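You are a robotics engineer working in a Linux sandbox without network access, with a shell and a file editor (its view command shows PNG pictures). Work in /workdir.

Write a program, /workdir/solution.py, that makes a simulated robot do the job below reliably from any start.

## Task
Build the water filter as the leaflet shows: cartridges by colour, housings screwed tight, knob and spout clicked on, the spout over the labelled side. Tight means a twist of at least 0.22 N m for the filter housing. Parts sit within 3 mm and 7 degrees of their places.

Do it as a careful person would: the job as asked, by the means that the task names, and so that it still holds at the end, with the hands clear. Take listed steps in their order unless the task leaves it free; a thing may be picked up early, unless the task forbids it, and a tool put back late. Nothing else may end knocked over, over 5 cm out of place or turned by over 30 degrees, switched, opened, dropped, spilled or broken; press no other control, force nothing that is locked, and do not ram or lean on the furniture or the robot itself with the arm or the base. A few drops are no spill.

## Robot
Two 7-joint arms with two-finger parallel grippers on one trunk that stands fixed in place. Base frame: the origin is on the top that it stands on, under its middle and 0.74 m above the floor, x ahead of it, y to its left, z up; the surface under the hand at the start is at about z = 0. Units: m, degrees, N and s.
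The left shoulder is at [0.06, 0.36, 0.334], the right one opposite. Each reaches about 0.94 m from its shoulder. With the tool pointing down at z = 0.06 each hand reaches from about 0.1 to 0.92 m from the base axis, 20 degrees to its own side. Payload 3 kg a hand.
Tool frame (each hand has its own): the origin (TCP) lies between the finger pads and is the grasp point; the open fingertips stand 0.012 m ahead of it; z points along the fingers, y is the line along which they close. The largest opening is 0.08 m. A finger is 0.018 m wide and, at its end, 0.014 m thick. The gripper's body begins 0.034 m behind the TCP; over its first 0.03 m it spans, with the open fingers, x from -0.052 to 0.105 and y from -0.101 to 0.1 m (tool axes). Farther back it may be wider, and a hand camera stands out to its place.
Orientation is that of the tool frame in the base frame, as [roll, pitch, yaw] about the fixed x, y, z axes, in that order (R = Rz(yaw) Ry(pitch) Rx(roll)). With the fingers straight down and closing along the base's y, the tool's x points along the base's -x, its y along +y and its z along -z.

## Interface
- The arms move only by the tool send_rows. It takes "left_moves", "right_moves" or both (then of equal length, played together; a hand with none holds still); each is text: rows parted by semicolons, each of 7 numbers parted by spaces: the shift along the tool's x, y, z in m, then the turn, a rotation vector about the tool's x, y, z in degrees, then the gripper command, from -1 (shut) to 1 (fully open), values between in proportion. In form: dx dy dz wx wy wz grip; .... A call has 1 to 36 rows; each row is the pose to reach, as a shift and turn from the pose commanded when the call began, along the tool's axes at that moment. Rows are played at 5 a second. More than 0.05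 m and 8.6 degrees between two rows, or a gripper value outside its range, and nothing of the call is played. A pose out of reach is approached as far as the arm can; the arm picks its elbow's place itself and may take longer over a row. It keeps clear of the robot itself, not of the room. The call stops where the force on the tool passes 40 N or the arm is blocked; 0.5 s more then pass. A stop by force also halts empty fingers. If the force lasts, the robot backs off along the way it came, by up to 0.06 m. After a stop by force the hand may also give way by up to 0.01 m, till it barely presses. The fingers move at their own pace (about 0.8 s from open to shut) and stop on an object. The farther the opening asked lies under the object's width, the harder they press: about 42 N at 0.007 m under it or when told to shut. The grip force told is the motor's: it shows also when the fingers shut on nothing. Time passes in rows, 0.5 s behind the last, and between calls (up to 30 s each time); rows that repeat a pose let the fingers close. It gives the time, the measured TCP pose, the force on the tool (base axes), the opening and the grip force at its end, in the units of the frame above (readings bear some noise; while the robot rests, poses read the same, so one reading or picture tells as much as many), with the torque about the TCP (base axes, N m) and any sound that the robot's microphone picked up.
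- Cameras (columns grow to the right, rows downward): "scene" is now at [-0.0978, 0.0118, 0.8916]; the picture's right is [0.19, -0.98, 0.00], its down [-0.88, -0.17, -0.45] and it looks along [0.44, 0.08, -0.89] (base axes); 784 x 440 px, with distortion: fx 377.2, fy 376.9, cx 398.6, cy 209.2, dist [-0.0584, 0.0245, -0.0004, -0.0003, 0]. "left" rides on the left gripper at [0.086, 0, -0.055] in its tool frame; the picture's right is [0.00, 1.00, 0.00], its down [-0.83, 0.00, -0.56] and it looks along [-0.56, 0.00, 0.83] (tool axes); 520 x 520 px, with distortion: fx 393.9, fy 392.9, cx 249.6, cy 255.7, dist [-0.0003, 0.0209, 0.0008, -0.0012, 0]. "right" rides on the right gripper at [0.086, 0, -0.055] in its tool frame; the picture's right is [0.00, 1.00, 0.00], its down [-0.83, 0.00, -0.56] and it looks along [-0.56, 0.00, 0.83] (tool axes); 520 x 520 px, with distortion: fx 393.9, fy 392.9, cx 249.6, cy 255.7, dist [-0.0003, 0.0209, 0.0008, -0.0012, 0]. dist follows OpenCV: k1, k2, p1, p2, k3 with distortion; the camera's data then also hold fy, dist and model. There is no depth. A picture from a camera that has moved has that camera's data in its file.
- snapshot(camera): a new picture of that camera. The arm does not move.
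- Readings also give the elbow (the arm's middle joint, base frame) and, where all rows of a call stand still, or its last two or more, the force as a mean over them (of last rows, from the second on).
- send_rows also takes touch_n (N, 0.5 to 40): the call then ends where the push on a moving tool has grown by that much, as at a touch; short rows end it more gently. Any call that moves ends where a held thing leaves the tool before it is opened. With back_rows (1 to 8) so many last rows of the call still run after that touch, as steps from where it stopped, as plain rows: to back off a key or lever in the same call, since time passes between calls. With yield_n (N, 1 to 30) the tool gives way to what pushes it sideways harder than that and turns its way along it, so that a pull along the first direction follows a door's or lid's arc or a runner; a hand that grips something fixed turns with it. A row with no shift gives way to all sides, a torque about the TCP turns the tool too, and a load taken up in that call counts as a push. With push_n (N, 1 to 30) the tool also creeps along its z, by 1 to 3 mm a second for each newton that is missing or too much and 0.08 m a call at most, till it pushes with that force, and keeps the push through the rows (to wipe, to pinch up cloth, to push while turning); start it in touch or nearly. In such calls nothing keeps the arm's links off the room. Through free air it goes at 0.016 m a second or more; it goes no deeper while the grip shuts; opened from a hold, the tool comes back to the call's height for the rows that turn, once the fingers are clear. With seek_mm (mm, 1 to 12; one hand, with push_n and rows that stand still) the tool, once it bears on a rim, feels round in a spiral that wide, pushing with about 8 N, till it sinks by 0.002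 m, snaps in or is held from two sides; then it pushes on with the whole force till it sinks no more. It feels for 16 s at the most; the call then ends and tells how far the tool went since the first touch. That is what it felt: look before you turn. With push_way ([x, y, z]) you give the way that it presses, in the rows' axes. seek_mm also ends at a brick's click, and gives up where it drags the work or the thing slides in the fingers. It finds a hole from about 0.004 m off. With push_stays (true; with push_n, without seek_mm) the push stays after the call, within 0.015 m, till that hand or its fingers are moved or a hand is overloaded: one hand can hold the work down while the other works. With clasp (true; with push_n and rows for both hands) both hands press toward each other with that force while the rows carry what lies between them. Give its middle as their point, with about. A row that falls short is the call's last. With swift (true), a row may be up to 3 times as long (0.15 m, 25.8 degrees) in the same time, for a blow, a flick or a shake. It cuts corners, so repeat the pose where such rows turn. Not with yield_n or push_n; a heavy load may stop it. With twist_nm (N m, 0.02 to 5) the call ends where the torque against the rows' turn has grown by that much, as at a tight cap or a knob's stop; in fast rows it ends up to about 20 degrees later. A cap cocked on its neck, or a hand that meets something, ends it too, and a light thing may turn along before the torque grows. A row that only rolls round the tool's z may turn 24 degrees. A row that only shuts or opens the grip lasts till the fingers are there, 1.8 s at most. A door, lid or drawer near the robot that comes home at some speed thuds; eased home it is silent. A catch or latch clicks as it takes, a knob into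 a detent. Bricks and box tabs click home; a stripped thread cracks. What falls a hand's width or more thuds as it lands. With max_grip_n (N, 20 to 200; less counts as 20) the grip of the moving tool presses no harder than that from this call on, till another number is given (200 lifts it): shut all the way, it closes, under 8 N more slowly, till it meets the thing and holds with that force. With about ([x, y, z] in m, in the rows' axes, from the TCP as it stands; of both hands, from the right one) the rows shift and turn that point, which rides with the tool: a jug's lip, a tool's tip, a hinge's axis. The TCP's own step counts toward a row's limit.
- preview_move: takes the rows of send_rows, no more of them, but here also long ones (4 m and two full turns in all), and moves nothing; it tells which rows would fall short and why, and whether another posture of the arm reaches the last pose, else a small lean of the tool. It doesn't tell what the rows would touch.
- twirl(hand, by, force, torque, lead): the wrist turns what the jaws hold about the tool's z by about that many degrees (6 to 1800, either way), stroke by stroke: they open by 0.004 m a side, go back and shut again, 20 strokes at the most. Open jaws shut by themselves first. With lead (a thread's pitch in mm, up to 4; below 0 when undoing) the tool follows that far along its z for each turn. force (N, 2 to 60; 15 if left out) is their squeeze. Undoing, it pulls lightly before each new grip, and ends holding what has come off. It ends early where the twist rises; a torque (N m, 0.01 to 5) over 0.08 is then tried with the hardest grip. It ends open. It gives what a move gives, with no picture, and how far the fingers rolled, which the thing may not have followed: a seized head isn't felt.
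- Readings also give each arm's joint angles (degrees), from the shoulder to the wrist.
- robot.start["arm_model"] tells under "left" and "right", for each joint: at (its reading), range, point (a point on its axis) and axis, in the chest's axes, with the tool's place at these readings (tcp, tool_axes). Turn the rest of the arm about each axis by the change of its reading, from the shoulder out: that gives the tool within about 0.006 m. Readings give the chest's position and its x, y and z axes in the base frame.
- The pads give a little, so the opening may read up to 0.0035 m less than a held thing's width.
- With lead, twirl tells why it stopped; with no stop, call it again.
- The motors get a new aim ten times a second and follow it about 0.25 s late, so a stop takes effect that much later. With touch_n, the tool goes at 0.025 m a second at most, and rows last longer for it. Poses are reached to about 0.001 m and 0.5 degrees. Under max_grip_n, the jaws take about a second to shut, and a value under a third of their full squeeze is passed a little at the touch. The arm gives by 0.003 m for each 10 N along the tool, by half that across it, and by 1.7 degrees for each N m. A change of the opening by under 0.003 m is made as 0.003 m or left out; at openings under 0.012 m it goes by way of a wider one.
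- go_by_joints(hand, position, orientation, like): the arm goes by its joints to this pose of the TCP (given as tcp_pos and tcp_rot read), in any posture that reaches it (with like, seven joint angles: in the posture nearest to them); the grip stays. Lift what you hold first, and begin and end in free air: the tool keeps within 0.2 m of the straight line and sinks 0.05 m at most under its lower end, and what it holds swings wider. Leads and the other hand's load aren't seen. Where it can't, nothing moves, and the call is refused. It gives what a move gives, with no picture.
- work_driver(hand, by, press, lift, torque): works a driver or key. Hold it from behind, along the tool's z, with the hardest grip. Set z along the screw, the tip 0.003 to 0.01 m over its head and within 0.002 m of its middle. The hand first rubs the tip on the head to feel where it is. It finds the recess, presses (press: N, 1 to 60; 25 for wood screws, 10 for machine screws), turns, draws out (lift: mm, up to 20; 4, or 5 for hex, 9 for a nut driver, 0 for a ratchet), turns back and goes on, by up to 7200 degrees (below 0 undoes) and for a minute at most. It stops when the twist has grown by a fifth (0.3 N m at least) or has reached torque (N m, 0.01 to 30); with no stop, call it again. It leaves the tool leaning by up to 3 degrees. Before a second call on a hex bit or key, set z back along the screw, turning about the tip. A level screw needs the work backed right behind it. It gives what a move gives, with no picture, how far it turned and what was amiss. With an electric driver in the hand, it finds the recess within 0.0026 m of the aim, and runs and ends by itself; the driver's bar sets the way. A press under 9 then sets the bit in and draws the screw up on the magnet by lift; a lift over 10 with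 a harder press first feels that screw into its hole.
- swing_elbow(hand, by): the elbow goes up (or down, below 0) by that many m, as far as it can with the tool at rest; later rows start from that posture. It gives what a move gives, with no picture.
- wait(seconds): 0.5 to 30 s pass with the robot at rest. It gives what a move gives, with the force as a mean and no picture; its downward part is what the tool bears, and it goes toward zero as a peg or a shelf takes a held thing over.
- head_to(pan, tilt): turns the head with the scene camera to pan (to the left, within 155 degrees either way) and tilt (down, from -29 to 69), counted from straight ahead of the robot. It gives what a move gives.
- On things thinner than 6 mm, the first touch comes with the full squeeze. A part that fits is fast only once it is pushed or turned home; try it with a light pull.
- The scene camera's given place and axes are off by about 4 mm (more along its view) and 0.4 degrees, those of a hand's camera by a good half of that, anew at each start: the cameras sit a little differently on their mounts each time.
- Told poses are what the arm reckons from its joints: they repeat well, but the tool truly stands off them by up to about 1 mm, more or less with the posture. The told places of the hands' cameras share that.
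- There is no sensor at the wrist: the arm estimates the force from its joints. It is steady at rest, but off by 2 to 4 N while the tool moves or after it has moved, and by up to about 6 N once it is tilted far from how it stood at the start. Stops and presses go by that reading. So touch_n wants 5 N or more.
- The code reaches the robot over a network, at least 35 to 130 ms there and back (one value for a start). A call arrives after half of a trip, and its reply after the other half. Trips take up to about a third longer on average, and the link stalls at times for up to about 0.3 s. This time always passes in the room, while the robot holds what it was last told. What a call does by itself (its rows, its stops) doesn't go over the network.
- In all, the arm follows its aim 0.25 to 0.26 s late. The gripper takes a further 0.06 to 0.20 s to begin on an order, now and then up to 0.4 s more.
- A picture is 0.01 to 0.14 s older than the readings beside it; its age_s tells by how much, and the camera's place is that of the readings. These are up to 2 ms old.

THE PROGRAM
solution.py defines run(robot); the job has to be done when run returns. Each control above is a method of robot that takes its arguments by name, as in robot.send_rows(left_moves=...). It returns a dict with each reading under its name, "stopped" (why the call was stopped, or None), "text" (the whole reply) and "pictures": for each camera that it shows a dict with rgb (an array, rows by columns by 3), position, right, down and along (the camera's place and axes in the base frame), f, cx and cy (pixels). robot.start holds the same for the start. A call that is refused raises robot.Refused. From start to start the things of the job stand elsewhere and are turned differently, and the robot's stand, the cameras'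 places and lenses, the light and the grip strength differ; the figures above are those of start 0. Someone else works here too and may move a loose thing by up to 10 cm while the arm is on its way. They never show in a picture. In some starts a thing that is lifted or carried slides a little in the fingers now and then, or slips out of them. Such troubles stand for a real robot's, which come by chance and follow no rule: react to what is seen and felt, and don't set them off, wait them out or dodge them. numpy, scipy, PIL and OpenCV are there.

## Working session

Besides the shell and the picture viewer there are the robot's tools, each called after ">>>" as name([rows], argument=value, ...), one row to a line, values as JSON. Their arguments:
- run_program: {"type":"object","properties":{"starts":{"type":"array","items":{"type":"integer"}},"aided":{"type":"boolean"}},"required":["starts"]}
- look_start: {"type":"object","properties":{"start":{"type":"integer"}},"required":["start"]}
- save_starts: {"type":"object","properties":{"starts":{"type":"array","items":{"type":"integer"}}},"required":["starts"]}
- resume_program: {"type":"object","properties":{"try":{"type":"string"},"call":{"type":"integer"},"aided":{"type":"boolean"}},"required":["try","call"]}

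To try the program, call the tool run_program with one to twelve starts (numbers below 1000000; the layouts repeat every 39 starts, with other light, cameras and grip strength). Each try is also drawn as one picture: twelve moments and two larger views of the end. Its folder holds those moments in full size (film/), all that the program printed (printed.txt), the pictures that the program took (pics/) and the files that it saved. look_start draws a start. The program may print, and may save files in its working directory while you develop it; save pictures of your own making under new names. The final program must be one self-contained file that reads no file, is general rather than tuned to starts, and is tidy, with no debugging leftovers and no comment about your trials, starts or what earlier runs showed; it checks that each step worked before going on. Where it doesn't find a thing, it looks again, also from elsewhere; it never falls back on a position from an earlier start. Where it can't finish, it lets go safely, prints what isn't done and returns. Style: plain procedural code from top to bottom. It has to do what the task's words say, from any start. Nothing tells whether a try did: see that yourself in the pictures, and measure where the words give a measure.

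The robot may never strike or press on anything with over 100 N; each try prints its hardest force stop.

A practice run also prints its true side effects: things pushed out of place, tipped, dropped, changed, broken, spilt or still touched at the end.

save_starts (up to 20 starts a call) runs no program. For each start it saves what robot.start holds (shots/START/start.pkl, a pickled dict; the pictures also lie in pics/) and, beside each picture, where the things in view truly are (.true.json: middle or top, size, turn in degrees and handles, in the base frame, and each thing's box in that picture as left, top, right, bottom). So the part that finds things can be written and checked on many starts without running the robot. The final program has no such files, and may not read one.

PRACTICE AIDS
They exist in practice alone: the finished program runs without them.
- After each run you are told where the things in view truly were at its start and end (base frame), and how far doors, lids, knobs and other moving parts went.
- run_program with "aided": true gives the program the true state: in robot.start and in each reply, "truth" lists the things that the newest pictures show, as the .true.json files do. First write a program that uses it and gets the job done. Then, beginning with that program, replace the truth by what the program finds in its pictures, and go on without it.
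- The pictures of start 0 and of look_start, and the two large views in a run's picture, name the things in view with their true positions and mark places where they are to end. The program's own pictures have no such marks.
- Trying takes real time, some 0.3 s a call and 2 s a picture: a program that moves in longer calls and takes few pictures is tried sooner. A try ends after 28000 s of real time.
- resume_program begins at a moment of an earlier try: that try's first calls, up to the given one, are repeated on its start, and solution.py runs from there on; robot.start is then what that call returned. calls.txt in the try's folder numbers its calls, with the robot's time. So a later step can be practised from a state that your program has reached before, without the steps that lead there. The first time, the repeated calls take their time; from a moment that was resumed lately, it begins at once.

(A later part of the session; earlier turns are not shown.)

```bash
cd /workdir && cat src/p3.py src/p4.py
```

```text
# ---------------------------------------------------------------------------------- moving the hands

def call(control, **arguments):
    state['reply'] = getattr(state['robot'], control)(**arguments)
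    return state['reply']


def reading(hand, name):
    return np.array(state['reply'][f'{hand}_{name}'], float)


def joints(hand):
    return reading(hand, 'joint angles')


def tool_pose(hand):
    pose = shift(*reading(hand, 'tcp_pos'))
    pose[:3, :3] = Rotation.from_euler('xyz', reading(hand, 'tcp_rot'), degrees=True).as_matrix()
    return pose


def heard(*sounds):
    lines = [line for line in state['reply']['text'].splitlines() if line.startswith('heard')]
    return any(sound in line for sound in sounds for line in lines)


def check_load(hand):
    """Notice a thing that has left the fingers, and keep the place of one that has not."""
    load = state['load']
    if load and load['hand'] == hand:
        if reading(hand, 'finger_gap') < min(load['gap'] - 0.002, 0.6 * load['gap']):
            state['load'] = None
            raise Trouble(f'the {load["name"]} left the fingers')
        things[load['name']]['pose'] = tool_pose(hand) @ load['hold']


def play(hand, motions, **options):
    """Play rows, each a motion from the present pose; tell why they were stopped, if so."""
    rows = ';'.join(' '.join(f'{n:.5f}' for n in (*motion, state['grip'][hand])) for motion in motions)
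    stopped = call('send_rows', **{f'{hand}_moves': rows}, **options)['stopped']
    check_load(hand)
    return stopped


def set_fingers(hand, opening, **options):
    state['grip'][hand] = opening / 0.04 - 1
    play(hand, [np.zeros(6)], **options)


def slide(hand, goal, speed=0.16, **options):
    """Move the tool in a straight line; tell why it was stopped, if so."""
    motion = as_motion(inverse(tool_pose(hand)) @ goal)
    count = int(max(length(motion[:3]) * 5 / speed, length(motion[3:]) / 6)) + 1
    parts = np.arange(1, min(count, 36) + 1) / count
    stopped = play(hand, [motion * part for part in parts], **options)
    return slide(hand, goal, speed, **options) if count > 36 and not stopped else stopped


def reach(hand, goal, speed=0.16, within=0.002, tip=np.zeros(3)):
    """Move through free air, and correct until the tip, given in the tool's frame, is in place."""
    for _ in range(3):
        if slide(hand, goal, speed):
            raise Trouble('the hand met something on its way')
        miss = length(apply(tool_pose(hand), tip[None]) - apply(goal, tip[None]))[0]
        if miss < within:
            return
    if miss > 0.003:
        raise Trouble('the hand fell short of its goal')


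def lower_to_touch(hand, goal, force=7, speed=0.02):
    """Move toward the goal until something is felt; tell how far above the goal that was."""
    slide(hand, goal, speed, touch_n=force)
    return tool_pose(hand)[Z, 3] - goal[Z, 3]


def swing(hand, posture):
    """Go straight in joint space, in legs on which the tool keeps near a straight line."""
    start = joints(hand)
    path = tool_at(hand, np.linspace(start, posture, 9))[:, :3, 3]
    stray = length(path - np.linspace(path[0], path[-1], 9)).max()
    if stray > 0.16 or path[:, Z].min() < min(path[0, Z], path[-1, Z]) - 0.035:
        swing(hand, (start + posture) / 2)
        return swing(hand, posture)
    tool = tool_at(hand, posture)
    reply = call('go_by_joints', hand=hand, position=tool[:3, 3].tolist(),
                 orientation=roll_pitch_yaw(tool), like=posture.tolist())
    check_load(hand)
    if reply['stopped'] or length(tool_pose(hand)[:3, 3] - tool[:3, 3]) > 0.01:
        raise Trouble('the arm was stopped on its way')


# ---------------------------------------------------------------------------------- pictures

def project(view, points):
    """The pixels of points, and how far ahead of the camera they lie."""
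    local = (points - view['pose'][:3, 3]) @ view['pose'][:3, :3]
    ahead = local[..., Z].clip(1e-4)
    x, y = local[..., X] / ahead, local[..., Y] / ahead
    k1, k2, p1, p2, k3 = view['dist']
    square = np.minimum(x * x + y * y, 4)
    radial = 1 + square * (k1 + square * (k2 + square * k3))
    u = x * radial + 2 * p1 * x * y + p2 * (square + 2 * x * x)
    v = y * radial + 2 * p2 * x * y + p1 * (square + 2 * y * y)
    return np.stack([view['f'] * u + view['cx'], view['fy'] * v + view['cy']], -1)


def in_frame(view, pixels):
    height, width = view['image'].shape[:2]
    u, v = pixels[..., 0], pixels[..., 1]
    return (u > 2) & (u < width - 3) & (v > 2) & (v < height - 3)


def sample(view, image, points):
    """The picture's values at those of the points that lie in it."""
    pixels = project(view, points)
    u, v = np.rint(pixels[in_frame(view, pixels)]).astype(int).T
    return image[v, u]


def colour_maps(view):
    """How much each pixel is of each colour, judged against the table's wood in this camera."""
    red, green, blue = np.moveaxis(np.log(view['image'] + 4), -1, 0)
    colour = np.stack([red - blue, green - (red + blue) / 2, (red + green + blue) / 3], -1)
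    if view['camera'] not in state['wood']:
        table = sample(view, colour, grid(np.arange(0.15, 0.7, 0.01), np.arange(-0.5, 0.5, 0.01), 0))
        state['wood'][view['camera']] = np.median(table[table[:, 0] > np.median(table[:, 0]) - 0.2], 0)
    warmth, tint, light = np.moveaxis(colour - state['wood'][view['camera']], -1, 0)
    slope = np.hypot(*np.gradient(light))
    maps = {'light': light, 'warmth': warmth, 'edge': ramp(slope, 0.04, 0.1),
            'black': ramp(light, -0.6, -1.0), 'dark': ramp(light, 0.25, -0.1),
            'red': cv2.dilate(ramp(tint, -0.04, -0.16) * ramp(warmth, -0.3, -0.1), np.ones((3, 3))),
            'blue': ramp(warmth, -0.7, -1.0) * ramp(light, -1.7, -1.3),
            'grey': ramp(warmth, -0.22, -0.4) * ramp(warmth, -0.95, -0.75) * ramp(light, -1.2, -0.9),
            'beige': ramp(warmth, -0.45, -0.33) * ramp(tint - 0.12 * warmth, 0.005, 0.03)
            * ramp(light, -1.0, -0.6), 'wood': ramp(warmth, -0.3, -0.15)}
    maps['other'] = 1 - maps['wood']
    maps['pale'] = maps['other'] * ramp(light, 0.1, 0.4)
    return maps


def robot_solids(camera):
    """What of the robot may stand in a camera's view."""
    solids = list(STAND)
    for hand in HANDS:
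        shown = (BALL_LINK < 7) | (hand != camera)
        solids += [rod(r, (-0.8 * r, 0.8 * r), frame=shift(*centre))
                   for centre, r in zip(arm_balls(hand, joints(hand))[shown], BALL_RADIUS[shown])]
        solids += placed(tool_pose(hand), fingers(reading(hand, 'finger_gap')))
    return solids


def take_picture(camera):
    time.sleep(0.2)
    picture = state['robot'].snapshot(camera=camera)['pictures'][camera]
    left, _, right = np.linalg.svd(np.column_stack([picture[k] for k in ('right', 'down', 'along')]))
    pose = shift(*picture['position'])
    pose[:3, :3] = left @ right
    view = {key: picture[key] for key in ('f', 'fy', 'cx', 'cy', 'dist')}
    view.update(camera=camera, pose=pose @ state['mount'].get(camera, np.eye(4)),
                image=cv2.GaussianBlur(picture['rgb'].astype(np.float32), (0, 0), 0.7),
                robot=robot_solids(camera))
    view['maps'] = colour_maps(view)
    return view


def solids_of(names):
    return [solid for name in names
            for solid in placed(things[name]['pose'], SOLIDS[things[name]['kind']])]


def all_but(*names):
    return [name for name in things if name not in names]


# ---------------------------------------------------------------------------------- fitting outlines

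def outline_points(view, kind, pose, hiding):
    """Points, in the thing's frame, on its visible outlines, with the outlines' normals."""
    points, normals = [], []
    for part in OUTLINES[kind]:
        pixels = project(view, apply(pose, part)).clip(-1e4, 1e4)
        corners = cv2.convexHull(pixels.astype(np.float32), returnPoints=False).ravel()
        ends = np.roll(corners, -1)
        sides = pixels[ends] - pixels[corners]
        run = np.r_[0, np.cumsum(length(sides))]
        at = np.arange(1.5, run[-1], max(3, run[-1] / 600))
        side = np.searchsorted(run, at, 'right') - 1
        share = ((at - run[side]) / length(sides[side]))[:, None]
        points.append(part[corners[side]] * (1 - share) + part[ends[side]] * share)
        normals.append(sides[side, ::-1] * [1, -1] / length(sides[side])[:, None])
    points, normals = np.vstack(points), np.vstack(normals)
    origin = view['pose'][:3, 3]
    rays = apply(pose, points) - origin
    far = length(rays)
    rays /= far[:, None]
    shown = (in_frame(view, project(view, apply(pose, points)))
             & (first_hit(origin, rays, placed(pose, SOLIDS[kind]), -0.0006) > far - 0.002)
             & (first_hit(origin, rays, hiding + view['robot'], 0.0015) > far - 0.003))
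    return points[shown], normals[shown]


def edge_strengths(view, pixels, normals, offsets):
    """How sharply the colour changes at these offsets along each normal."""
    along = np.r_[offsets[0] - 0.5, offsets, offsets[-1] + 0.5]
    line = (pixels[:, None] + along[:, None] * normals[:, None]).astype(np.float32)
    colours = cv2.remap(view['image'], line[..., 0], line[..., 1], cv2.INTER_CUBIC,
                        borderMode=cv2.BORDER_REPLICATE)
    change = colours[:, 2:] - colours[:, :-2]
    brightness = change.mean(-1)
    return np.hypot(brightness, 2 * length(change - brightness[..., None]))


def best_guess(strengths, offsets, effects, now):
    """Search at random, ever more narrowly, for the change that lays most outline on edges."""
    gain = ramp(strengths, 2, 9) * (strengths >= cv2.dilate(strengths, np.ones((1, 9))) * 0.7)
    rows = np.arange(len(gain))[:, None]
    guesses = np.zeros((1, len(now)))
    for spread in (1.0, 0.6, 0.35, 0.2, 0.1, 0.05):
        guesses = np.repeat(guesses, 1500 // len(guesses), 0)
        guesses[1:] += state['random'].normal(0, spread, guesses[1:].shape)
        blurred = cv2.GaussianBlur(gain, (41, 1), 1 + 4 * spread)
        at = np.rint((effects @ guesses.T - offsets[0]) * 2).astype(int).clip(0, len(offsets) - 1)
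        score = blurred[rows, at].mean(0) / blurred.max(1).mean().clip(1e-6)
        guesses = guesses[np.argsort(0.004 * length(guesses + now) ** 2 - score)[:30]]
    return guesses[0]


def fit(views, kind, pose, frame, spread, hiding, mount_spread=np.zeros(6)):
    """Fit a thing's outlines to pictures.

    The thing may shift and turn in the given frame, and the camera on its mount, by about the
    given spreads. Returns the thing's pose, the camera's correction and the share of the outline
    that lies on edges.
    """
    spread = np.r_[spread, mount_spread]
    steps = np.diag(spread)[spread > 0]
    change = np.zeros(len(steps))

    def posed(change):
        motion = change @ steps
        return frame @ as_pose(motion[:6]) @ inverse(frame) @ pose, as_pose(motion[6:])

    def pixels_of(view, points, change):
        thing, mount = posed(change)
        return project(dict(view, pose=view['pose'] @ mount), apply(thing, points))

    for span in (45, 12, 4, 2.5, 2):
        offsets = np.arange(-span, span + 0.1, 0.5)
        strengths, effects = [], []
        for view in views:
            thing, mount = posed(change)
            points, normals = outline_points(dict(view, pose=view['pose'] @ mount), kind, thing, hiding)
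            if len(points):
                pixels = pixels_of(view, points, change)
                strengths.append(edge_strengths(view, pixels, normals, offsets))
                effects.append(np.column_stack([
                    ((pixels_of(view, points, change + 0.01 * step) - pixels) * normals).sum(1) * 100
                    for step in np.eye(len(change))]))
        if sum(map(len, strengths)) < 12:
            return pose, np.eye(4), 0.0
        strengths, effects = np.vstack(strengths), np.vstack(effects)
        if span > 5:
            scale = span / 45
            some = slice(None, None, len(strengths) // 400 + 1)
            change = change + scale * best_guess(strengths[some], offsets, effects[some] * scale,
                                                 change / scale * (span == 45))
            continue
        middle, before, after = strengths[:, 1:-1], strengths[:, :-2], strengths[:, 2:]
        peaks = middle * (middle >= after) * (middle > before) * np.exp(-(offsets[1:-1] / span) ** 2)
        at = np.arange(len(peaks)), peaks.argmax(1)
        bend = np.maximum(2 * middle[at] - before[at] - after[at], 1e-6)
        miss = offsets[1:-1][at[1]] + (0.25 * (after[at] - before[at]) / bend).clip(-0.5, 0.5)
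        weight = ramp(peaks.max(1), 2, 7)
        step = np.zeros(len(change))
        for tolerance in (span / 2, span / 3, 0.7, 0.6):
            trust = weight / (1 + ((miss - effects @ step) / tolerance) ** 2) ** 2
            normal = effects.T @ (effects * trust[:, None]) + np.eye(len(change))
            step = np.linalg.solve(normal, effects.T @ (trust * miss) - change)
        change = change + step
    return *posed(change), float(np.mean(weight * np.exp(-(miss - effects @ step) ** 2)))
```

```bash
cd /workdir && cat src/p5.py src/p6.py
```

```text
# ---------------------------------------------------------------------------------- finding things
# A clue is (colour, points in the thing's frame, the way that they face).

def on_top(colour, points):
    return colour, points, points * 0 + [0, 0, 1]


def on_side(colour, radius, *heights):
    points = circles(*[(radius, z) for z in heights], count=12)
    return colour, points, points * [1, 1, 0] / radius


def on_ends(colour, radius, height):
    points = circles((radius, 0), (radius, height), count=10)
    return colour, points, np.sign(points - height / 2) * [0, 0, 1]


def both(*clues):
    return clues[0][0], *(np.vstack([clue[part] for clue in clues]) for part in (1, 2))


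def standing(kind):
    """A stance is (resting pose, the turns to try, more clues)."""
    colour, points, normals = on_side('wood', SIZE[kind][0] + 0.014, 0)
    return np.eye(4), [0], [(colour, points, normals + [0, 0, 0.3])]


def lying(kind):
    radius, height = SIZE[kind]
    around = np.vstack([grid(0, [-radius - 0.014, radius + 0.014], np.linspace(0, height, 4)),
                        grid(0, [-0.01, 0.01], [-0.02, height + 0.02])])
    return (shift(z=radius) @ turn(Y, 90) @ shift(z=-height / 2), np.arange(0, 180, 12),
            [('wood', around, around * 0 + [-1, 0, 0])])


def cartridge_clues(colour):
    return [on_side(colour, 0.018, 0.056), on_side(colour, 0.018, 0.012, 0.035, 0.077, 0.1),
            both(on_ends('grey', 0.013, 0.112), on_side('grey', 0.0185, 0.002, 0.11)),
            on_ends('dark', 0.002, 0.112)]


SPOUT_LINE = np.vstack([grid(0, 0, np.arange(0.02, 0.12, 0.015)),
                        (ARCH @ turn(Y, np.arange(0, 200, 15)) @ [-0.035, 0, 0, 1])[:, :3]])
CLUES = {
    'leaflet': [on_top('other', apply(LEAFLET_FRONT, grid(0, [-0.02, 0.02], [0.03, 0.1, 0.2]))),
                on_top('edge', apply(LEAFLET_FRONT, np.vstack([
                    grid(0, [-0.21, 0.21], np.linspace(0, 0.297, 8)),
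                    grid(0, np.linspace(-0.21, 0.21, 8), [0, 0.297])]))),
                on_top('pale', apply(LEAFLET_FRONT, grid(0, np.linspace(-0.2, 0.2, 9), [0.01, 0.29]))),
                on_top('wood', np.vstack([grid(-0.11, np.linspace(-0.2, 0.2, 9), 0),
                                          grid([-0.09, -0.06, -0.03], [-0.24, 0.24], 0)]))],
    'base': [on_top('grey', circles((0.015, 0.036), (0.035, 0.036), count=6)),
             on_top('grey', grid(np.linspace(-0.17, 0.17, 9), [-0.036, 0.036], 0.036)),
             on_top('wood', np.vstack([grid(np.linspace(-0.17, 0.17, 6), [-0.068, 0.068], 0.02),
                                       grid([-0.2, 0.2], [-0.03, 0, 0.03], 0.02)])),
             on_top('pale', grid([-0.172, -0.092, -0.008, 0.075, 0.128, 0.172], [-0.02, 0.02], 0.036)),
             on_top('dark', np.vstack([circles((0.014, 0.05), x=x, count=6) for x in NECKS]))],
    'board': [on_top('edge', circles((0.005, 0.02), (0.012, 0.02), count=6)),
              on_top('wood', grid(np.linspace(-0.14, 0.14, 6), [-0.034, 0.034], 0.012)),
              on_top('edge', np.vstack([grid(np.linspace(-0.15, 0.15, 10), [-0.04, 0.04], 0.012),
                                        grid([-0.15, 0.15], np.linspace(-0.04, 0.04, 10), 0.012)])),
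              on_top('edge', grid(np.linspace(-0.14, 0.09, 8), [-0.012, 0.012], 0.02)),
              on_top('edge', apply(SPOUT_ON_BOARD, SPOUT_LINE)),
              on_top('other', apply(SPOUT_ON_BOARD, SPOUT_LINE))],
    'ring': [on_top('red', circles((0.026, 0.004), count=24))],
    'housing': [on_side('grey', 0.027, 0.055, 0.075),
                both(on_side('pale', 0.028, 0.005, 0.015), on_top('pale', circles((0.027, 0.02), count=6))),
                both(on_side('pale', 0.028, 0.116, 0.124), on_top('pale', circles((0.02, 0.13), count=12))),
                on_side('other', 0.026, 0.03, 0.05, 0.08, 0.1), on_side('dark', 0.026, 0.04, 0.065, 0.09)],
    'knob': [both(on_side('blue', 0.013, 0.004, 0.014), on_ends('blue', 0.008, 0.02))],
    **{f'{colour} cartridge': cartridge_clues(colour) for colour in COLOURS},
}
STANCES = {
    'leaflet': [(np.eye(4), np.arange(-50, 51, 5), [])],
    'base': [(np.eye(4), np.arange(0, 360, 8), [])],
    'board': [(np.eye(4), np.arange(0, 360, 8), [])],
    'ring': [(np.eye(4), [0], [])],
    'cartridge': [standing('cartridge'), lying('cartridge')],
    'housing': [standing('housing'), lying('housing')],
    'knob': [standing('knob')],
}


def hide(view, solids):
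    """Note, for every third pixel, how far the view is free."""
    if 'free' not in view:
        height, width = view['image'].shape[:2]
        pixels = grid(np.arange(1, width + 1, 3), np.arange(1, height + 1, 3), 0)[:, None, :2]
        lens = np.array([[view['f'], 0, view['cx']], [0, view['fy'], view['cy']], [0, 0, 1]])
        rays = cv2.undistortPoints(pixels.copy(), lens, np.array(view['dist']))[:, 0]
        rays = np.c_[rays, np.ones(len(rays))] @ view['pose'][:3, :3].T
        view['rays'] = rays / length(rays)[:, None]
        view['free'] = np.full(((width + 2) // 3, (height + 2) // 3), np.inf)
    hit = first_hit(view['pose'][:3, 3], view['rays'], solids, 0.008)
    view['free'] = np.minimum(view['free'], hit.reshape(view['free'].shape))


def agreement(views, clue, poses, blur):
    """For each pose, how much of a clue's colour the pictures show at its points."""
    colour, points, normals = clue
    places, facing = apply(poses, points), normals @ np.swapaxes(poses[:, :3, :3], 1, 2)
    total, weight = 0.002 * len(points), 0.02 * len(points)
    for view in views:
        pixels = project(view, places)
        inside = in_frame(view, pixels)
        u, v = np.moveaxis(np.rint(pixels * inside[..., None]).astype(int), -1, 0)
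        rays = view['pose'][:3, 3] - places
        far = length(rays)
        seen = inside * (view['free'][u // 3, v // 3] > far + 0.04)
        seen = seen * ((facing * rays).sum(-1) / far - 0.15).clip(0)
        total += (seen * cv2.GaussianBlur(view['maps'][colour], (0, 0), blur)[v, u]).sum(1)
        weight += seen.sum(1)
    return total / weight


def search(views, clues, stance, yaws, spots):
    """The pose in this stance that fits the clues best, and how well, from 0 to 1."""
    def poses(guesses):
        return shift(*guesses[:, :3].T) @ turn(Z, guesses[:, 3]) @ stance

    score = agreement(views, clues[0], shift(*spots.T) @ stance, 3)
    spots = spots[np.argsort(-score)[:min(2500, (score > 0.4 * score.max()).sum())]]
    guesses = np.c_[np.repeat(spots, len(yaws), 0), np.tile(yaws, len(spots))]
    for blur, spread in ((3, 1.0), (2, 0.6), (1.2, 0.3), (1, 0.15), (0.8, 0)):
        score = np.ones(len(guesses))
        for clue in clues[1:] + clues[:1]:
            score = score * (agreement(views, clue, poses(guesses), blur) + 0.02)
            best = np.argsort(-score)[:max(1500, len(score) // 2)]
            guesses, score = guesses[best], score[best]
        if spread:
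            guesses = np.repeat(guesses[:75], 20, 0)
            guesses += (state['random'].normal(0, spread, guesses.shape)
                        * [0.005, 0.005, 0, 3 * (len(yaws) > 1)])
    return poses(guesses)[0], score[0] ** (1 / len(clues))


def table_limits(views):
    """The table's far, right and left edges."""
    xs, ys = np.arange(0.2, 1.0, 0.01), np.arange(-0.9, 0.9, 0.01)
    shown = agreement(views, on_top('wood', np.zeros((1, 3))), shift(*grid(xs, ys, 0).T), 1)
    wood = cv2.morphologyEx((shown > 0.6).reshape(len(xs), -1).astype(np.uint8), cv2.MORPH_OPEN,
                            np.ones((4, 4)))
    across = ys[wood[:45].mean(0) > 0.25]
    along = xs[wood[:, (ys > across.min()) & (ys < across.max())].mean(1) > 0.25]
    return along.max(), across.min(), across.max()


def carry(name, pose):
    """Give a thing a new pose, and with it those that ride on it."""
    motion = pose @ inverse(things[name]['pose'])
    for other, thing in things.items():
        if other == name or thing['on'] == name:
            thing['pose'] = motion @ thing['pose']


def level_fit(views, name, spread):
    """Fit a thing's outlines, letting it shift and turn on what it rests on, or lie end for end."""
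    kind, pose = things[name]['kind'], things[name]['pose']
    frame, upright = shift(*middle_of(name)), abs(pose[Z, Z]) > 0.9
    spread = [spread, spread, 0, 0, 0, 0 if kind in SIZE and upright else 400 * spread]
    poses = [pose]
    if kind == 'housing':
        poses.append(pose @ shift(z=SIZE[kind][1]) @ turn(Y, 180))
    fits = [fit(views, kind, pose, frame, spread, solids_of(all_but(name))) for pose in poses]
    note('fit', name, fits)
    return max(fits, key=lambda found: found[2])[::2]


def middle_of(name):
    thing = things[name]
    return (thing['pose'] @ shift(z=SIZE.get(thing['kind'], (0, 0))[1] / 2))[:3, 3]


def kind_of(name):
    return next(word for word in name.split() if word in SOLIDS)


def clues_of(name):
    if name == 'board' and not riders('base'):
        rings = np.vstack([circles((0.026, 0.024), x=x, count=8) for x in RINGS_ON_BOARD])
        return CLUES[name][:2] + [on_top('red', rings)] + CLUES[name][2:]
    return CLUES.get(name) or CLUES[kind_of(name)]


def find(views, name):
    """Search the pictures for a thing, and add it to the things if it is there."""
    far, right, left = state['table']
    spots = grid(np.arange(0.05, far, 0.01), np.arange(right + 0.02, left - 0.02, 0.01), 0)
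    if 'board' in things:
        spots[distance(spots + [0, 0, 0.01], solids_of(['board'])) < 0.005, Z] = 0.02
    taken = solids_of(all_but('board', name, *riders(name))) + STAND
    spots = spots[distance(spots + [0, 0, 0.004], taken) > 0.005]
    pose, score = max((search(views, clues_of(name) + more, stance, yaws, spots)
                       for stance, yaws, more in STANCES[kind_of(name)]), key=lambda found: found[1])
    note('find', name, score)
    if score > 0.45:
        things.setdefault(name, {'kind': kind_of(name), 'pose': pose, 'on': 'board' if pose[Z, 3] == 0.02 else None})
        carry(name, pose)
    return score > 0.45

# ---------------------------------------------------------------------------------- planning
# A hold is a thing's pose in the tool's frame, a grip the tool's pose in the thing's frame.

def grasp(kind, lean, depth):
    """The hold of a thing taken this far under its top, which leans toward the camera."""
    return turn(Y, -lean) @ turn(X, 180) @ shift(z=depth - SIZE[kind][1])


SLANTS = ((25, 0.012), (45, 0.012), (-45, 0.01), (-60, 0.012), (75, 0.012), (90, 0.012), (90, 0.03),
          (90, 0.05), (-90, 0.06), (90, 0.085), (-90, 0.1))
HOLDS = {
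    'ring': [shift(0, side * 0.026, FINGERTIP) @ turn(X, 180) for side in (1, -1)],
    'cartridge': [grasp('cartridge', *way) for way in ((0, 0.015), *SLANTS)],
    'housing': [grasp('housing', *way) for way in ((0, 0.011), *SLANTS)],
    'knob': [grasp('knob', lean, 0.003) for lean in (0, 35, -35)],
    'spout': [turn(Z, yaw) @ turn(Y, 180) @ shift(-0.003, 0, -0.138) for yaw in (0, 180)],
}
OPENING = {'ring': 0.014, 'cartridge': 0.053, 'housing': 0.071, 'knob': 0.042, 'spout': 0.028}
SKINS = {kind: skin(SOLIDS[kind], 0.016) for kind in HOLDS}
FINGER_SKINS = {kind: skin(fingers(opening), 0.01) for kind, opening in OPENING.items()}
BODY_SKIN = skin(GRIPPER_BODY, 0.016)
SAFE_HEIGHT = 0.215
NO_SITE = {'cost': np.inf}


def cheapest(sites):
    return min(sites, key=lambda site: site['cost'], default=NO_SITE)


def riders(*names):
    return [name for name, thing in things.items() if thing['on'] in names]


def surroundings(*ignored):
    """The table, the wall, what stands beside the table, and the things."""
    far, right, left = state['table']
    room = [block((-1, 2), (-2, 2), (-1, -0.003)), block((far, 2), (-2, 2), (-1, 2)),
            block((0.1, 2), (-2, right - 0.03), (-1, 0.3)), block((0.1, 2), (left + 0.05, 2), (-1, 0.3))]
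    return room + solids_of(all_but(*ignored))


def parked(hand, place):
    """The posture in which an arm leaves most room to the other one, which works at this place."""
    away = place[:2] - [0.06, -0.36 * MIRROR[hand]]
    facing = np.degrees(np.arctan2(MIRROR[hand] * away[Y], away[X])).clip(-30, 80)
    return PARKED + (length(away) < 0.3) * (facing - PARKED[0]) * np.array([1, 0, -1, 0, 0, 0, 0])


def ball_gap(centres, radii, other_centres, other_radii):
    square = ((centres ** 2).sum(-1)[..., None] + (other_centres ** 2).sum(-1)[..., None, :]
              - 2 * centres @ np.swapaxes(other_centres, -1, -2))
    return (np.sqrt(abs(square)) - radii[:, None] - other_radii).min((-1, -2))


def arm_room(hand, posture, solids, other_posture, last_link=7):
    """The room that an arm has to spare from the solids and the robot; below zero is too little."""
    balls, other = arm_balls(hand, posture), arm_balls(OTHER[hand], other_posture)
    moving, outer, inner = BALL_LINK > 2, BALL_LINK > 4, BALL_LINK < 3
    counted = moving & (BALL_LINK <= last_link)
    return np.min([
        (distance(balls[:, counted], solids) - BALL_RADIUS[counted]).min(1) - 0.008,
        (distance(balls[:, moving], STAND[:2]) - BALL_RADIUS[moving]).min(1) - 0.008,
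        ball_gap(balls[:, moving], BALL_RADIUS[moving], other, BALL_RADIUS) - 0.035,
        ball_gap(balls[:, outer], BALL_RADIUS[outer], balls[:, inner], BALL_RADIUS[inner]) - 0.015,
        np.minimum(posture - LOWEST, HIGHEST - posture).min(1) * 0.01 - 0.02], 0)


def strain(hand, posture):
    """A cost that favours a high elbow, and joints far from their limits and near where they are."""
    margin = np.minimum(posture - LOWEST, HIGHEST - posture).clip(0)
    return ((0.4 / (margin + 2)).sum(1) + 0.001 * abs(posture[:, 2])
            + 0.0004 * abs(posture - joints(hand)).max(1) + 0.66 - links(hand, posture)[:, 4, Z, 3])


def gripper_room(kind, tools, rises, solids):
    """The room that the open gripper has to spare on its way straight down to each tool pose."""
    room = np.where((abs(tools[:, Z, Y]) < 0.3) & (tools[:, Z, Z] < 0.1), 1.0, -1.0)
    for points, margin in ((FINGER_SKINS[kind], 0.002), (BODY_SKIN, 0.009)):
        for rise in rises:
            if room.max() > 0:
                gaps = distance(apply(rise @ tools[room > 0], points), solids + STAND, 0.04)
                room[room > 0] = np.minimum(room[room > 0], gaps.min(1) - margin)
    return room


def turning_room(hand, posture, index, way, tools, room, solids, other):
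    """How many degrees the tool can go on from each posture through a circle of poses."""
    free, span = True, 0
    for step in range(1, 12):
        at = (index + way * step) % len(tools)
        posture, arrived = follow(hand, posture, tools[at])
        free = (free & arrived & (room[at] > 0) & (arm_room(hand, posture, solids, other, 6) > 0)
                & (np.minimum(posture - LOWEST, HIGHEST - posture)[:, 6] > 15))
        span = span + free * 360 / len(tools)
    return span


def best_site(hand, name, pose, hold, touched=None, screwing=False, turns=np.arange(0, 360, 15)):
    """The best way for a hand to come straight down to a thing at this pose, and go up again.

    A site gives the grip, the posture to begin from and, for screwing, the turn back and ahead.
    """
    kind = things[name]['kind']
    shape = apply(pose, SKINS[kind])
    heights = np.linspace(0, 0.1 if screwing else SAFE_HEIGHT - shape[:, Z].min(), 7)
    rises, enough = shift(z=heights), heights > 0.07
    everything, solids = surroundings(name), surroundings(name, *filter(None, [touched]))
    if not screwing:
        above = surroundings(name, touched, *riders('base') * (touched == 'base'))
        if distance(apply(rises[1:], shape), above, 0.01).min() < 0:
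            return NO_SITE
        enough &= distance(apply(rises, shape), everything, 0.03).min(1) > 0.02
    grips = turn(Z, turns if kind in SIZE else [0]) @ inverse(hold)
    tools, other = pose @ grips, parked(OTHER[hand], pose[:3, 3])
    room = gripper_room(kind, tools, rises[[0, 1, 2, 4, 6]], solids)
    found = [postures(hand, tool) if spare > 0 else np.zeros((0, 7)) for tool, spare in zip(tools, room)]
    index, low = np.repeat(np.arange(len(tools)), [len(some) for some in found]), np.vstack(found)
    if not len(low):
        return NO_SITE
    whim = state['whim'] * (state['random'].random(len(tools)) + state['random'].random())
    cost = (0.002 / (abs(room) + 0.002) + abs(tools[:, Z, Y]) + whim)[index] + strain(hand, low)
    best = np.argsort(cost)[:400]
    spare = arm_room(hand, low[best], solids, other, 6)
    order = np.argsort(cost[best] + 0.002 / spare.clip(1e-9))[:40]
    index, low, cost, spare = index[best[order]], low[best[order]], cost[best[order]], spare[order]
    back = ahead = 0 * cost
    if screwing:
        back, ahead = (turning_room(hand, low, index, way, tools, room, solids, other) for way in (1, -1))
        cost += 100 / (back + ahead + 1e-9)
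    site, high = NO_SITE, low
    for level in range(1, len(rises)):
        high, arrived = follow(hand, high, rises[level] @ tools[index])
        spare = np.minimum(spare, arm_room(hand, high, solids, other, 6)) * arrived
        if enough[level] and spare.max() > 0:
            free = (spare > 0) & (arm_room(hand, high, everything, other) > -0.005)
            total = (cost + 0.002 / (spare.clip(0) + 0.003) + 0.5 * strain(hand, high)
                     + 10 * (heights[-1] - heights[level]) + np.where(free, 0, np.inf))
            best = total.argmin()
            if total[best] < min(site['cost'], 5):
                site = {'cost': total[best], 'hand': hand, 'name': name, 'pose': pose, 'hold': hold,
                        'grip': grips[index[best]], 'above': high[best], 'back': back[best],
                        'ahead': ahead[best]}
    return site


def fitting_site(hand, name, place, hold):
    """The site for fitting a thing; none if it hangs too slanted in the fingers."""
    if things[name]['kind'] != 'spout' and hold[Z, Z] > -0.87:
        return NO_SITE
    return best_site(hand, name, things['base']['pose'] @ place, hold, 'base')


def resting_site(hand, name, hold, place, upright):
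    """A site in free room on the table, upright only where a hand can take the thing on from there."""
    kind = things[name]['kind']
    stances = [np.eye(4)] if upright else turn(Z, np.arange(0, 360, 90)) @ lying(kind)[0]
    if gripper_room(kind, stances[0] @ turn(Z, np.array([0, 180])) @ inverse(hold) + shift(0.4) - np.eye(4),
                    [np.eye(4)], surroundings(*things)).max() < 0:
        return NO_SITE
    takers = [(one, top) for top in HOLDS[kind][:2] for one in HANDS
              if upright and fitting_site(one, name, place, top)['cost'] < np.inf]
    far, right, left = state['table']
    spots = grid(np.arange(0.2, far - 0.12, 0.03), np.arange(right + 0.1, left - 0.1, 0.03), 0)
    solids = solids_of(all_but(name)) + STAND
    room = np.min([distance(spots + [0, 0, z], solids, 0.1 if upright else 0.2) for z in (0.02, 0.12)], 0)
    goal = (things['base']['pose'] @ place)[:3, 3]
    cost = (0.3 * length(spots - goal) + 0.3 * length(spots - middle_of(name)) - 3 * room
            + abs(length(spots - [0.06, -0.36 * MIRROR[hand], 0]) - 0.45))
    cost[room < (0.055 if upright else 0.09)] = np.inf
    for _ in range(10):
        if cost.min() < np.inf:
            spot = spots[cost.argmin()]
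            cost[length(spots - spot) < 0.08] = np.inf
            for pose in shift(*spot) @ stances:
                site = best_site(hand, name, pose, hold)
                if site['cost'] < 2 and (not upright or any(best_site(one, name, pose, top)['cost'] < 2
                                                            for one, top in takers)):
                    return site
    return NO_SITE


def picking_site(names, place):
    """Choose one of the things, a hand and a hold: to fit it at once, or else to put it better."""
    picks = []
    for name in sorted(names, key=lambda name: round(tilt_of(things[name]['pose']) / 90)):
        thing, best = things[name], NO_SITE
        for hold in HOLDS[thing['kind']]:
            if best['cost'] > 1.2:
                for hand in HANDS:
                    site = best_site(hand, name, thing['pose'], hold, thing['on'])
                    if site['cost'] < np.inf:
                        picks.append(site)
                        more = fitting_site(hand, name, place, hold)['cost'] + 3 * (1 + hold[Z, Z])
                        best = cheapest([best, dict(site, cost=site['cost'] + more)])
        if best['cost'] < np.inf:
            return best
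    for upright in (True, False):
        for site in sorted(picks, key=lambda site: site['cost']):
            thing = things[site['name']]
            if thing['kind'] != 'spout' and (upright or tilt_of(thing['pose']) > 45):
                if resting_site(site['hand'], site['name'], site['hold'], place, upright)['cost'] < np.inf:
                    return site
    return NO_SITE


def screwing_site(name):
    site = NO_SITE
    for hold in HOLDS['housing'][:2]:
        if site['cost'] > 1.8:
            site = cheapest([site] + [best_site(hand, name, things[name]['pose'], hold, 'base', True)
                                      for hand in HANDS])
    return site


def route(hand, goal):
    """Postures between which the arm, with its load, can go straight to the goal."""
    load = state['load'] if state['load'] and state['load']['hand'] == hand else None
    solids = surroundings(*[load['name']] if load else [])
    start, other = joints(hand), joints(OTHER[hand])

    def room(posture):
        spare = arm_room(hand, posture, solids, other)
        if load:
            shape = apply(tool_at(hand, posture) @ load['hold'], SKINS[things[load['name']]['kind']])
            inner = BALL_LINK < 5
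            spare = np.min([
                spare, distance(shape, solids + STAND).min(1) - 0.015,
                ball_gap(arm_balls(hand, posture)[:, inner], BALL_RADIUS[inner], shape, 0.015),
                ball_gap(arm_balls(OTHER[hand], other), BALL_RADIUS, shape, 0.015)], 0)
        return spare

    def passable(first, second):
        steps = np.arange(int(abs(first - second).max() / 2) + 3)
        spare = room(np.linspace(first, second, len(steps)))
        need = np.minimum(spare[0] + 0.001 * steps, spare[-1] + 0.001 * steps[::-1])
        return (spare > np.minimum(need - 0.004, 0.008)).all()

    if passable(start, goal):
        return [goal]
    random = state['random']
    middles = np.vstack([np.linspace(start, goal, 200), np.linspace(start, OVERHEAD, 100),
                         np.linspace(goal, OVERHEAD, 100)])
    middles += random.normal(0, 1, middles.shape) * random.uniform(3, 30, (len(middles), 1))
    nodes = np.vstack([start, goal, middles[room(middles) > 0.025]])
    cost = length(nodes[:, None] - nodes) ** 1.2 + 100
    for _ in range(150):
        before = dijkstra(cost, indices=1, return_predecessors=True)[1]
        path = [0]
        while before[path[-1]] >= 0:
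            path.append(before[path[-1]])
        blocked = next(((a, b) for a, b in zip(path, path[1:]) if not passable(nodes[a], nodes[b])), None)
        if blocked:
            cost[blocked] = cost[blocked[::-1]] = np.inf
        elif path[-1] == 1:
            return nodes[path[1:]]
    raise Trouble('the arm has no free way')
```

```bash
cd /workdir && cat src/p7.py src/p8.py
```

```text
# ---------------------------------------------------------------------------------- looking round

LOOSE = ['leaflet', 'housing 1', 'housing 2', 'housing 3', 'blue cartridge', 'black cartridge',
         'beige cartridge', 'knob', 'board', 'ring 1', 'ring 2', 'ring 3', 'spout']


def travel(hand, posture):
    if abs(joints(hand) - posture).max() > 3:
        for waypoint in route(hand, posture):
            swing(hand, waypoint)


def refit(views, name, spread):
    """Measure a thing near where it is expected; tell whether it is there."""
    pose, share = level_fit(views, name, spread)
    if share > 0.33:
        carry(name, pose)
    return share > 0.33


def locate(views, name, spread):
    if not refit(views, name, spread):
        raise Trouble(f'the {name} is not where it was')


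def find_all(views):
    """Find the base and all that is neither fitted nor held; tell what is missing."""
    held = [state['load']['name']] if state['load'] else []
    hand_views = [view for view in views if view['camera'] != 'scene']
    for view in views:
        view.pop('free', None)
        hide(view, view['robot'] + solids_of(held))
    state['table'] = table_limits(views)
    if not ('base' in things and refit(hand_views, 'base', 0.003)):
        if not (find(views, 'base') and refit(hand_views, 'base', 0.006)):
            return ['base']
    base = things['base']['pose']
    for view in views:
        if view['camera'] == 'scene':
            view['pose'] = view['pose'] @ fit([view], 'base', base, base, np.zeros(6), solids_of(all_but('base')),
                                              [0.003, 0.003, 0.004, 0.4, 0.4, 0.4])[1]
    for name in all_but('base', *riders('base'), *held):
        if not refit(views, name, 0.003):
            del things[name]
    for view in views:
        del view['free']
        hide(view, view['robot'] + solids_of(all_but('board', *riders('board'))))
    for name in LOOSE:
        if name == 'spout' and name not in things and 'board' in things:
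            things[name] = {'kind': name, 'pose': things['board']['pose'] @ SPOUT_ON_BOARD, 'on': 'board'}
            refit(views, name, 0.002)
        elif name not in things and name != 'spout' and find(views, name):
            refit(views, name, 0.003)
        if name in things and name != 'board':
            for view in views:
                hide(view, solids_of([name]))
    return [name for name in LOOSE if name not in things]


def survey():
    """Look over the table from above, and from the sides while something is missing."""
    for hand in HANDS:
        travel(hand, OVERHEAD)
    views = [take_picture(camera) for camera in (*HANDS, 'scene')]
    missing = find_all(views)
    for posture, hand in itertools.product(ASIDE, HANDS):
        if missing:
            travel(OTHER[hand], PARKED)
            travel(hand, posture)
            views += [take_picture(hand)]
            missing = find_all(views)
    note('survey', missing)


def calibrate(hand):
    """Find how a hand's camera sits on its mount, from pictures of the base taken all round."""
    middle, views = things['base']['pose'][:3, 3], []
    travel(OTHER[hand], PARKED)
    for quarter, height in enumerate((0.3, 0.24, 0.3, 0.24)):
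        tools = (shift(*middle) @ turn(Z, 90 * quarter + np.array([0, 25, -25]))
                 @ shift(0.67 * height - 0.073, 0, height) @ turn(X, 180))
        found = np.vstack([postures(hand, tool) for tool in tools])
        if len(found):
            found = found[arm_room(hand, found, surroundings(), PARKED) > 0.015]
        if len(found):
            travel(hand, found[strain(hand, found).argmin()])
            views.append(take_picture(hand))
    base = things['base']['pose']
    _, mount, share = fit(views, 'base', base, base, [0.004, 0.004, 0, 0, 0, 1], solids_of(all_but('base')),
                          [0.002, 0.002, 0.003, 0.25, 0.25, 0.25])
    note('mount', hand, len(views), share, as_motion(mount))
    if share > 0.4:
        state['mount'][hand] = mount
    return views


def read_labels(views):
    """The colours of the labels, neck by neck."""
    def likeness(colour, x):
        label = apply(things['base']['pose'], grid(np.linspace(x - 0.01, x + 0.01, 5), -0.036, 0.036))
        return sum(sample(view, view['maps'][colour], label).sum() for view in views)

    return max(itertools.permutations(COLOURS), key=lambda order: sum(map(likeness, order, NECKS)))


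# ---------------------------------------------------------------------------------- handling

THREAD, PITCH = 0.009, 0.003
WIDTHS = {'ring': (0.003, 0.008), 'cartridge': (0.032, 0.04), 'housing': (0.048, 0.06),
          'knob': (0.022, 0.03), 'spout': (0.006, 0.013)}


def go_to(site):
    hand = site['hand']
    travel(OTHER[hand], parked(OTHER[hand], site['pose'][:3, 3]))
    travel(hand, site['above'])
    state['ceiling'][hand] = tool_pose(hand)[Z, 3]


def at_height(pose, z):
    return shift(z=z - pose[Z, 3]) @ pose


def rise(hand):
    """Go straight up to where the hand came down from."""
    if tool_pose(hand)[Z, 3] < state['ceiling'][hand] - 0.005:
        if slide(hand, at_height(tool_pose(hand), state['ceiling'][hand]), 0.1):
            raise Trouble('the hand met something on its way up')
    state['ceiling'][hand] = 0


def come_down(hand, goal, height, tip=np.zeros(3)):
    """Go sideways till over the goal, then straight down to this height over it."""
    reach(hand, at_height(goal, tool_pose(hand)[Z, 3]), tip=tip)
    if tool_pose(hand)[Z, 3] > goal[Z, 3] + height + 0.003:
        reach(hand, shift(z=height) @ goal, 0.08, tip=tip)


def pick(site):
    """Take a thing, after measuring it from above and from close by."""
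    hand, name = site['hand'], site['name']
    kind = things[name]['kind']
    set_fingers(hand, OPENING[kind])
    go_to(site)
    views = [take_picture(hand)]
    if kind == 'spout' and things[name]['on']:
        locate(views, 'board', 0.004)
    locate(views, name, 0.005)
    if length(apply(things[name]['pose'], SKINS[kind]) - apply(site['pose'], SKINS[kind])).max() > 0.007:
        return rise(hand)
    come_down(hand, things[name]['pose'] @ site['grip'], 0.05)
    locate([take_picture(hand)], name, 0.002)
    goal = things[name]['pose'] @ site['grip']
    come_down(hand, goal, 0.05)
    slide(hand, shift(z=0.003) @ goal, 0.025, touch_n=8)
    note('down', hand, goal)
    if tool_pose(hand)[Z, 3] > goal[Z, 3] + 0.006:
        raise Trouble(f'the fingers met something over the {name}')
    lower_to_touch(hand, goal, 8)
    set_fingers(hand, 0, max_grip_n=20 if kind == 'ring' else 200)
    gap = reading(hand, 'finger_gap')
    note('grip', hand, name)
    if not WIDTHS[kind][0] < gap < WIDTHS[kind][1]:
        set_fingers(hand, OPENING[kind])
        raise Trouble(f'the fingers missed the {name}')
    state['load'] = {'hand': hand, 'name': name, 'gap': gap, 'hold': site['hold']}
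    if kind == 'spout' and things[name]['on']:
        plug = things[name]['pose'] @ shift(z=0.01)
        upright = plug @ turn(Y, -3.5) @ inverse(plug) @ tool_pose(hand)
        slide(hand, upright, 0.015)
        slide(hand, shift(z=0.03) @ upright, 0.03)
    things[name]['on'] = None
    rise(hand)


def measure_load(view):
    """See how the thing sits in the fingers."""
    load = state['load']
    name, tool = load['name'], tool_pose(load['hand'])
    kind = things[name]['kind']
    fits = [fit([view], kind, tool @ load['hold'], tool @ shift(z=0.005),
                [0.002 * more, 0.0005, 0.002 * more, 4 if kind == 'ring' else 0.5, 2 * more, 0.5],
                solids_of(all_but(name))) for more in (1, 3)]
    pose, _, share = fits[1] if fits[1][2] > fits[0][2] + 0.08 else fits[0]
    note('hold', name, pose, share, fits)
    if share < 0.33:
        raise Trouble(f'the {name} has turned in the fingers')
    load['hold'], things[name]['pose'] = inverse(tool) @ pose, pose


def bring(site, place, height):
    """Carry the load to this height over its place on the base; gives the tool's goal."""
    hand, load = site['hand'], state['load']
    go_to(site)
    for spread in (0.005, 0.002):
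        view = take_picture(hand)
        measure_load(view)
        locate([view], 'base', spread)
        goal = things['base']['pose'] @ place @ site['grip'] @ site['hold'] @ inverse(load['hold'])
        come_down(hand, goal, height, load['hold'][:3, 3])
    return goal


def let_go(hand, opening):
    state['load'] = None
    set_fingers(hand, opening)


def put_down(site):
    """Set the load down on the table."""
    hand, name = site['hand'], site['name']
    go_to(site)
    measure_load(take_picture(hand))
    goal = site['pose'] @ site['grip'] @ site['hold'] @ inverse(state['load']['hold'])
    come_down(hand, goal, 0.015)
    lower_to_touch(hand, shift(z=-0.006) @ goal, 5)
    note('peek', hand, name)
    let_go(hand, OPENING[things[name]['kind']])
    things[name]['pose'] = site['pose']
    note('peek', hand, name)
    rise(hand)
    note('peek', hand, name)


def press(hand, force, rows, **options):
    play(hand, [np.zeros(6)] * rows, push_n=force, push_way=(-tool_pose(hand)[Z, :3]).tolist(), **options)


def settle(hand, goal):
    """Lower the load into its seat, feeling round for it if it lands on a rim."""
    high = lower_to_touch(hand, shift(z=-0.005) @ goal) - 0.005
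    note('touch', hand, high)
    if high > 0.004:
        press(hand, 8, 4, seek_mm=3)
        note('seek', hand, 0)
        high = lower_to_touch(hand, at_height(tool_pose(hand), goal[Z, 3] - 0.005)) - 0.005
        note('touch', hand, high)
    if high > 0.004:
        raise Trouble('the part does not go into its seat')


def click(hand):
    """Push the load home till it snaps, then ease off."""
    for force in (22, 27, 30, 30):
        press(hand, force, 6)
        note('push', hand, force / 1000)
        if heard('snap', 'click'):
            return press(hand, 2, 5)
    raise Trouble('the part does not click home')


def seat_ring(hand, name):
    """Look whether the ring lies flat round its neck, and press its high side down if not."""
    seat = things[name]['pose']
    for _ in range(4):
        pose, _, share = fit([take_picture(hand)], 'ring', seat, seat, [0.0015, 0.0015, 0.005, 9, 9, 0],
                             solids_of(all_but(name)))
        note('seat', name, pose, share)
        if share > 0.5 and tilt_of(pose) < 5 and length(pose[:3, 3] - seat[:3, 3]) < 0.004:
            return
        across = shift(*seat[:3, 3]) @ turn(Z, np.degrees(np.arctan2(pose[X, Z], -pose[Y, Z])))
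        site = cheapest([best_site(one, name, across, shift(z=FINGERTIP + 0.005) @ turn(X, 180), 'base',
                                   turns=np.array([-20, 0, 20, 160, 180, 200])) for one in HANDS])
        if share < 0.33 or site['cost'] == np.inf:
            break
        hand, goal = site['hand'], across @ site['grip']
        set_fingers(hand, 0.049)
        go_to(site)
        come_down(hand, goal, 0.025)
        lower_to_touch(hand, goal)
        note('push', hand, 0)
        rise(hand)
    things[name]['on'] = None
    raise Trouble(f'the {name} does not lie in its seat')


def fit_part(site, place):
    """Fit the load at its place on the base."""
    hand, name = site['hand'], site['name']
    kind = things[name]['kind']
    goal = bring(site, place, 0.032)
    note('over', hand, name, place)
    if kind == 'ring':
        come_down(hand, goal, 0.018, state['load']['hold'][:3, 3])
    else:
        settle(hand, shift(z={'cartridge': 0, 'housing': THREAD}.get(kind, 0.002)) @ goal)
    if kind in ('knob', 'spout'):
        click(hand)
    let_go(hand, 0.012 if kind == 'ring' else OPENING[kind])
    things[name].update(pose=things['base']['pose'] @ place, on='base')
    rise(hand)
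    note('fitted', hand, name, place)
    if kind == 'ring':
        seat_ring(hand, name)


def install(names, place):
    """Fit one of these things, by way of the table if it has to be taken in another way."""
    for _ in range(10):
        load = state['load']
        if not load:
            site = picking_site([name for name in names if name in things and things[name]['on'] != 'base'], place)
            if site is NO_SITE:
                raise Trouble('no hand can take the part')
            pick(site)
            continue
        hand, name, hold = load['hand'], load['name'], load['hold']
        site = fitting_site(hand, name, place, hold)
        if site['cost'] < np.inf:
            fit_part(site, place)
            return name
        site = resting_site(hand, name, hold, place, True)
        if site is NO_SITE:
            site = resting_site(hand, name, hold, place, False)
        if site is NO_SITE:
            raise Trouble(f'there is no room to put the {name} down')
        put_down(site)
    raise Trouble('the part could not be brought to its place')


def twist(hand, axis, degrees, step, lead=0.0, **options):
    """Turn the tool about an upright axis, clockwise from above; tell how far it went."""
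    start = tool_pose(hand)
    up, point = start[Z, :3], (inverse(start) @ axis)[:3, 3]
    angles = np.linspace(0, degrees, int(np.ceil(abs(degrees) / step)) + 1)[1:37]
    point = point - up * (point @ up)
    stopped = play(hand, [np.r_[-up * lead * a / 360, -up * a] for a in angles], about=point.tolist(), **options)
    done = -as_motion(tool_pose(hand) @ inverse(start))[5]
    return (done + 40 * np.sign(degrees)) % (360 * np.sign(degrees)) - 40 * np.sign(degrees), stopped


def screw(name):
    """Screw a housing down until it is tight."""
    site = screwing_site(name)
    if site['cost'] == np.inf:
        raise Trouble(f'no hand can turn the {name}')
    hand, housing = site['hand'], things[name]
    set_fingers(hand, OPENING['housing'])
    go_to(site)
    locate([take_picture(hand)], 'base', 0.004)
    housing.setdefault('turned', 0)
    step = 24 if site['hold'][Z, Z] < -0.99 else 8
    span = min(site['back'] + site['ahead'], 315, 36 * step)

    def grip_pose():
        return shift(z=max(THREAD - PITCH * housing['turned'] / 360, 0)) @ housing['pose'] @ site['grip']

    come_down(hand, grip_pose(), 0.03)
    if slide(hand, grip_pose(), 0.025, touch_n=8):
        raise Trouble(f'the fingers met something over the {name}')
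    back = min(site['back'], span)
    first = housing['pose'] @ turn(Z, back) @ site['grip']
    for _ in range(25):
        twist(hand, housing['pose'], -back, step)
        reach(hand, at_height(first, grip_pose()[Z, 3]), within=0.001)
        set_fingers(hand, 0, max_grip_n=25)
        back, stopped = 0, None
        while back < span - 10 and not stopped:
            fast = 360 * THREAD / PITCH - 45 - housing['turned']
            done, stopped = twist(hand, housing['pose'], min(span - back, fast if fast > 10 else 72),
                                  step if fast > 10 else 2, PITCH, twist_nm=0.7 if fast > 10 else 0.4)
            back, housing['turned'] = back + done, housing['turned'] + done
            note('twist', hand, name, done, stopped)
        if stopped:
            for _ in range(2):
                call('wait', seconds=0.5)
                note('twist', hand, name, 0, 'rest')
                done = twist(hand, housing['pose'], 2, 1)[0]
                housing['turned'] += done
            call('wait', seconds=0.5)
            note('twist', hand, name, 0, 'rest')
        set_fingers(hand, OPENING['housing'])
        note('twist', hand, name, 0, 'open')
        if stopped and housing['turned'] > 1000:
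            return rise(hand)
    raise Trouble(f'the {name} does not get tight')


# ---------------------------------------------------------------------------------- the job

def recover():
    for hand in HANDS:
        if state['grip'][hand] == -1 and not state['load']:
            set_fingers(hand, min(reading(hand, 'finger_gap') + 0.014, 0.08))
        rise(hand)
    survey()


def persist(step, *arguments):
    """Try a step until it works, looking afresh after each trouble."""
    for attempt in range(3):
        state['whim'] = 0.15 * attempt
        try:
            if attempt:
                recover()
            return step(*arguments)
        except (Trouble, state['robot'].Refused) as trouble:
            print(f'Trouble: {trouble}')
    raise Trouble('it keeps failing')


def prepare():
    for hand in HANDS:
        slide(hand, at_height(tool_pose(hand), 0.43))
    call('head_to', pan=0, tilt=63)
    survey()
    colours = read_labels([view for hand in HANDS for view in calibrate(hand)])
    survey()
    return colours


def run(robot):
    things.clear()
    state.update(robot=robot, reply=robot.start, grip=dict.fromkeys(HANDS, 1.0), load=None, wood={}, mount={},
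                 ceiling=dict.fromkeys(HANDS, 0), random=np.random.default_rng(0), table=(1, -1, 1), whim=0)
    colours = prepare()
    note('colours', colours)
    for x in NECKS:
        persist(install, ['ring 1', 'ring 2', 'ring 3'], shift(x, 0, 0.037))
    for x, colour in zip(NECKS, colours):
        persist(install, [f'{colour} cartridge'], shift(x, 0, 0.037))
    for x in NECKS:
        persist(screw, persist(install, ['housing 1', 'housing 2', 'housing 3'], shift(x, 0, 0.042)))
    persist(install, ['knob'], shift(STEM, 0, 0.045))
    persist(install, ['spout'], shift(SOCKET, 0, 0.042) @ turn(Z, -90))
    for hand in HANDS:
        travel(hand, PARKED)
```

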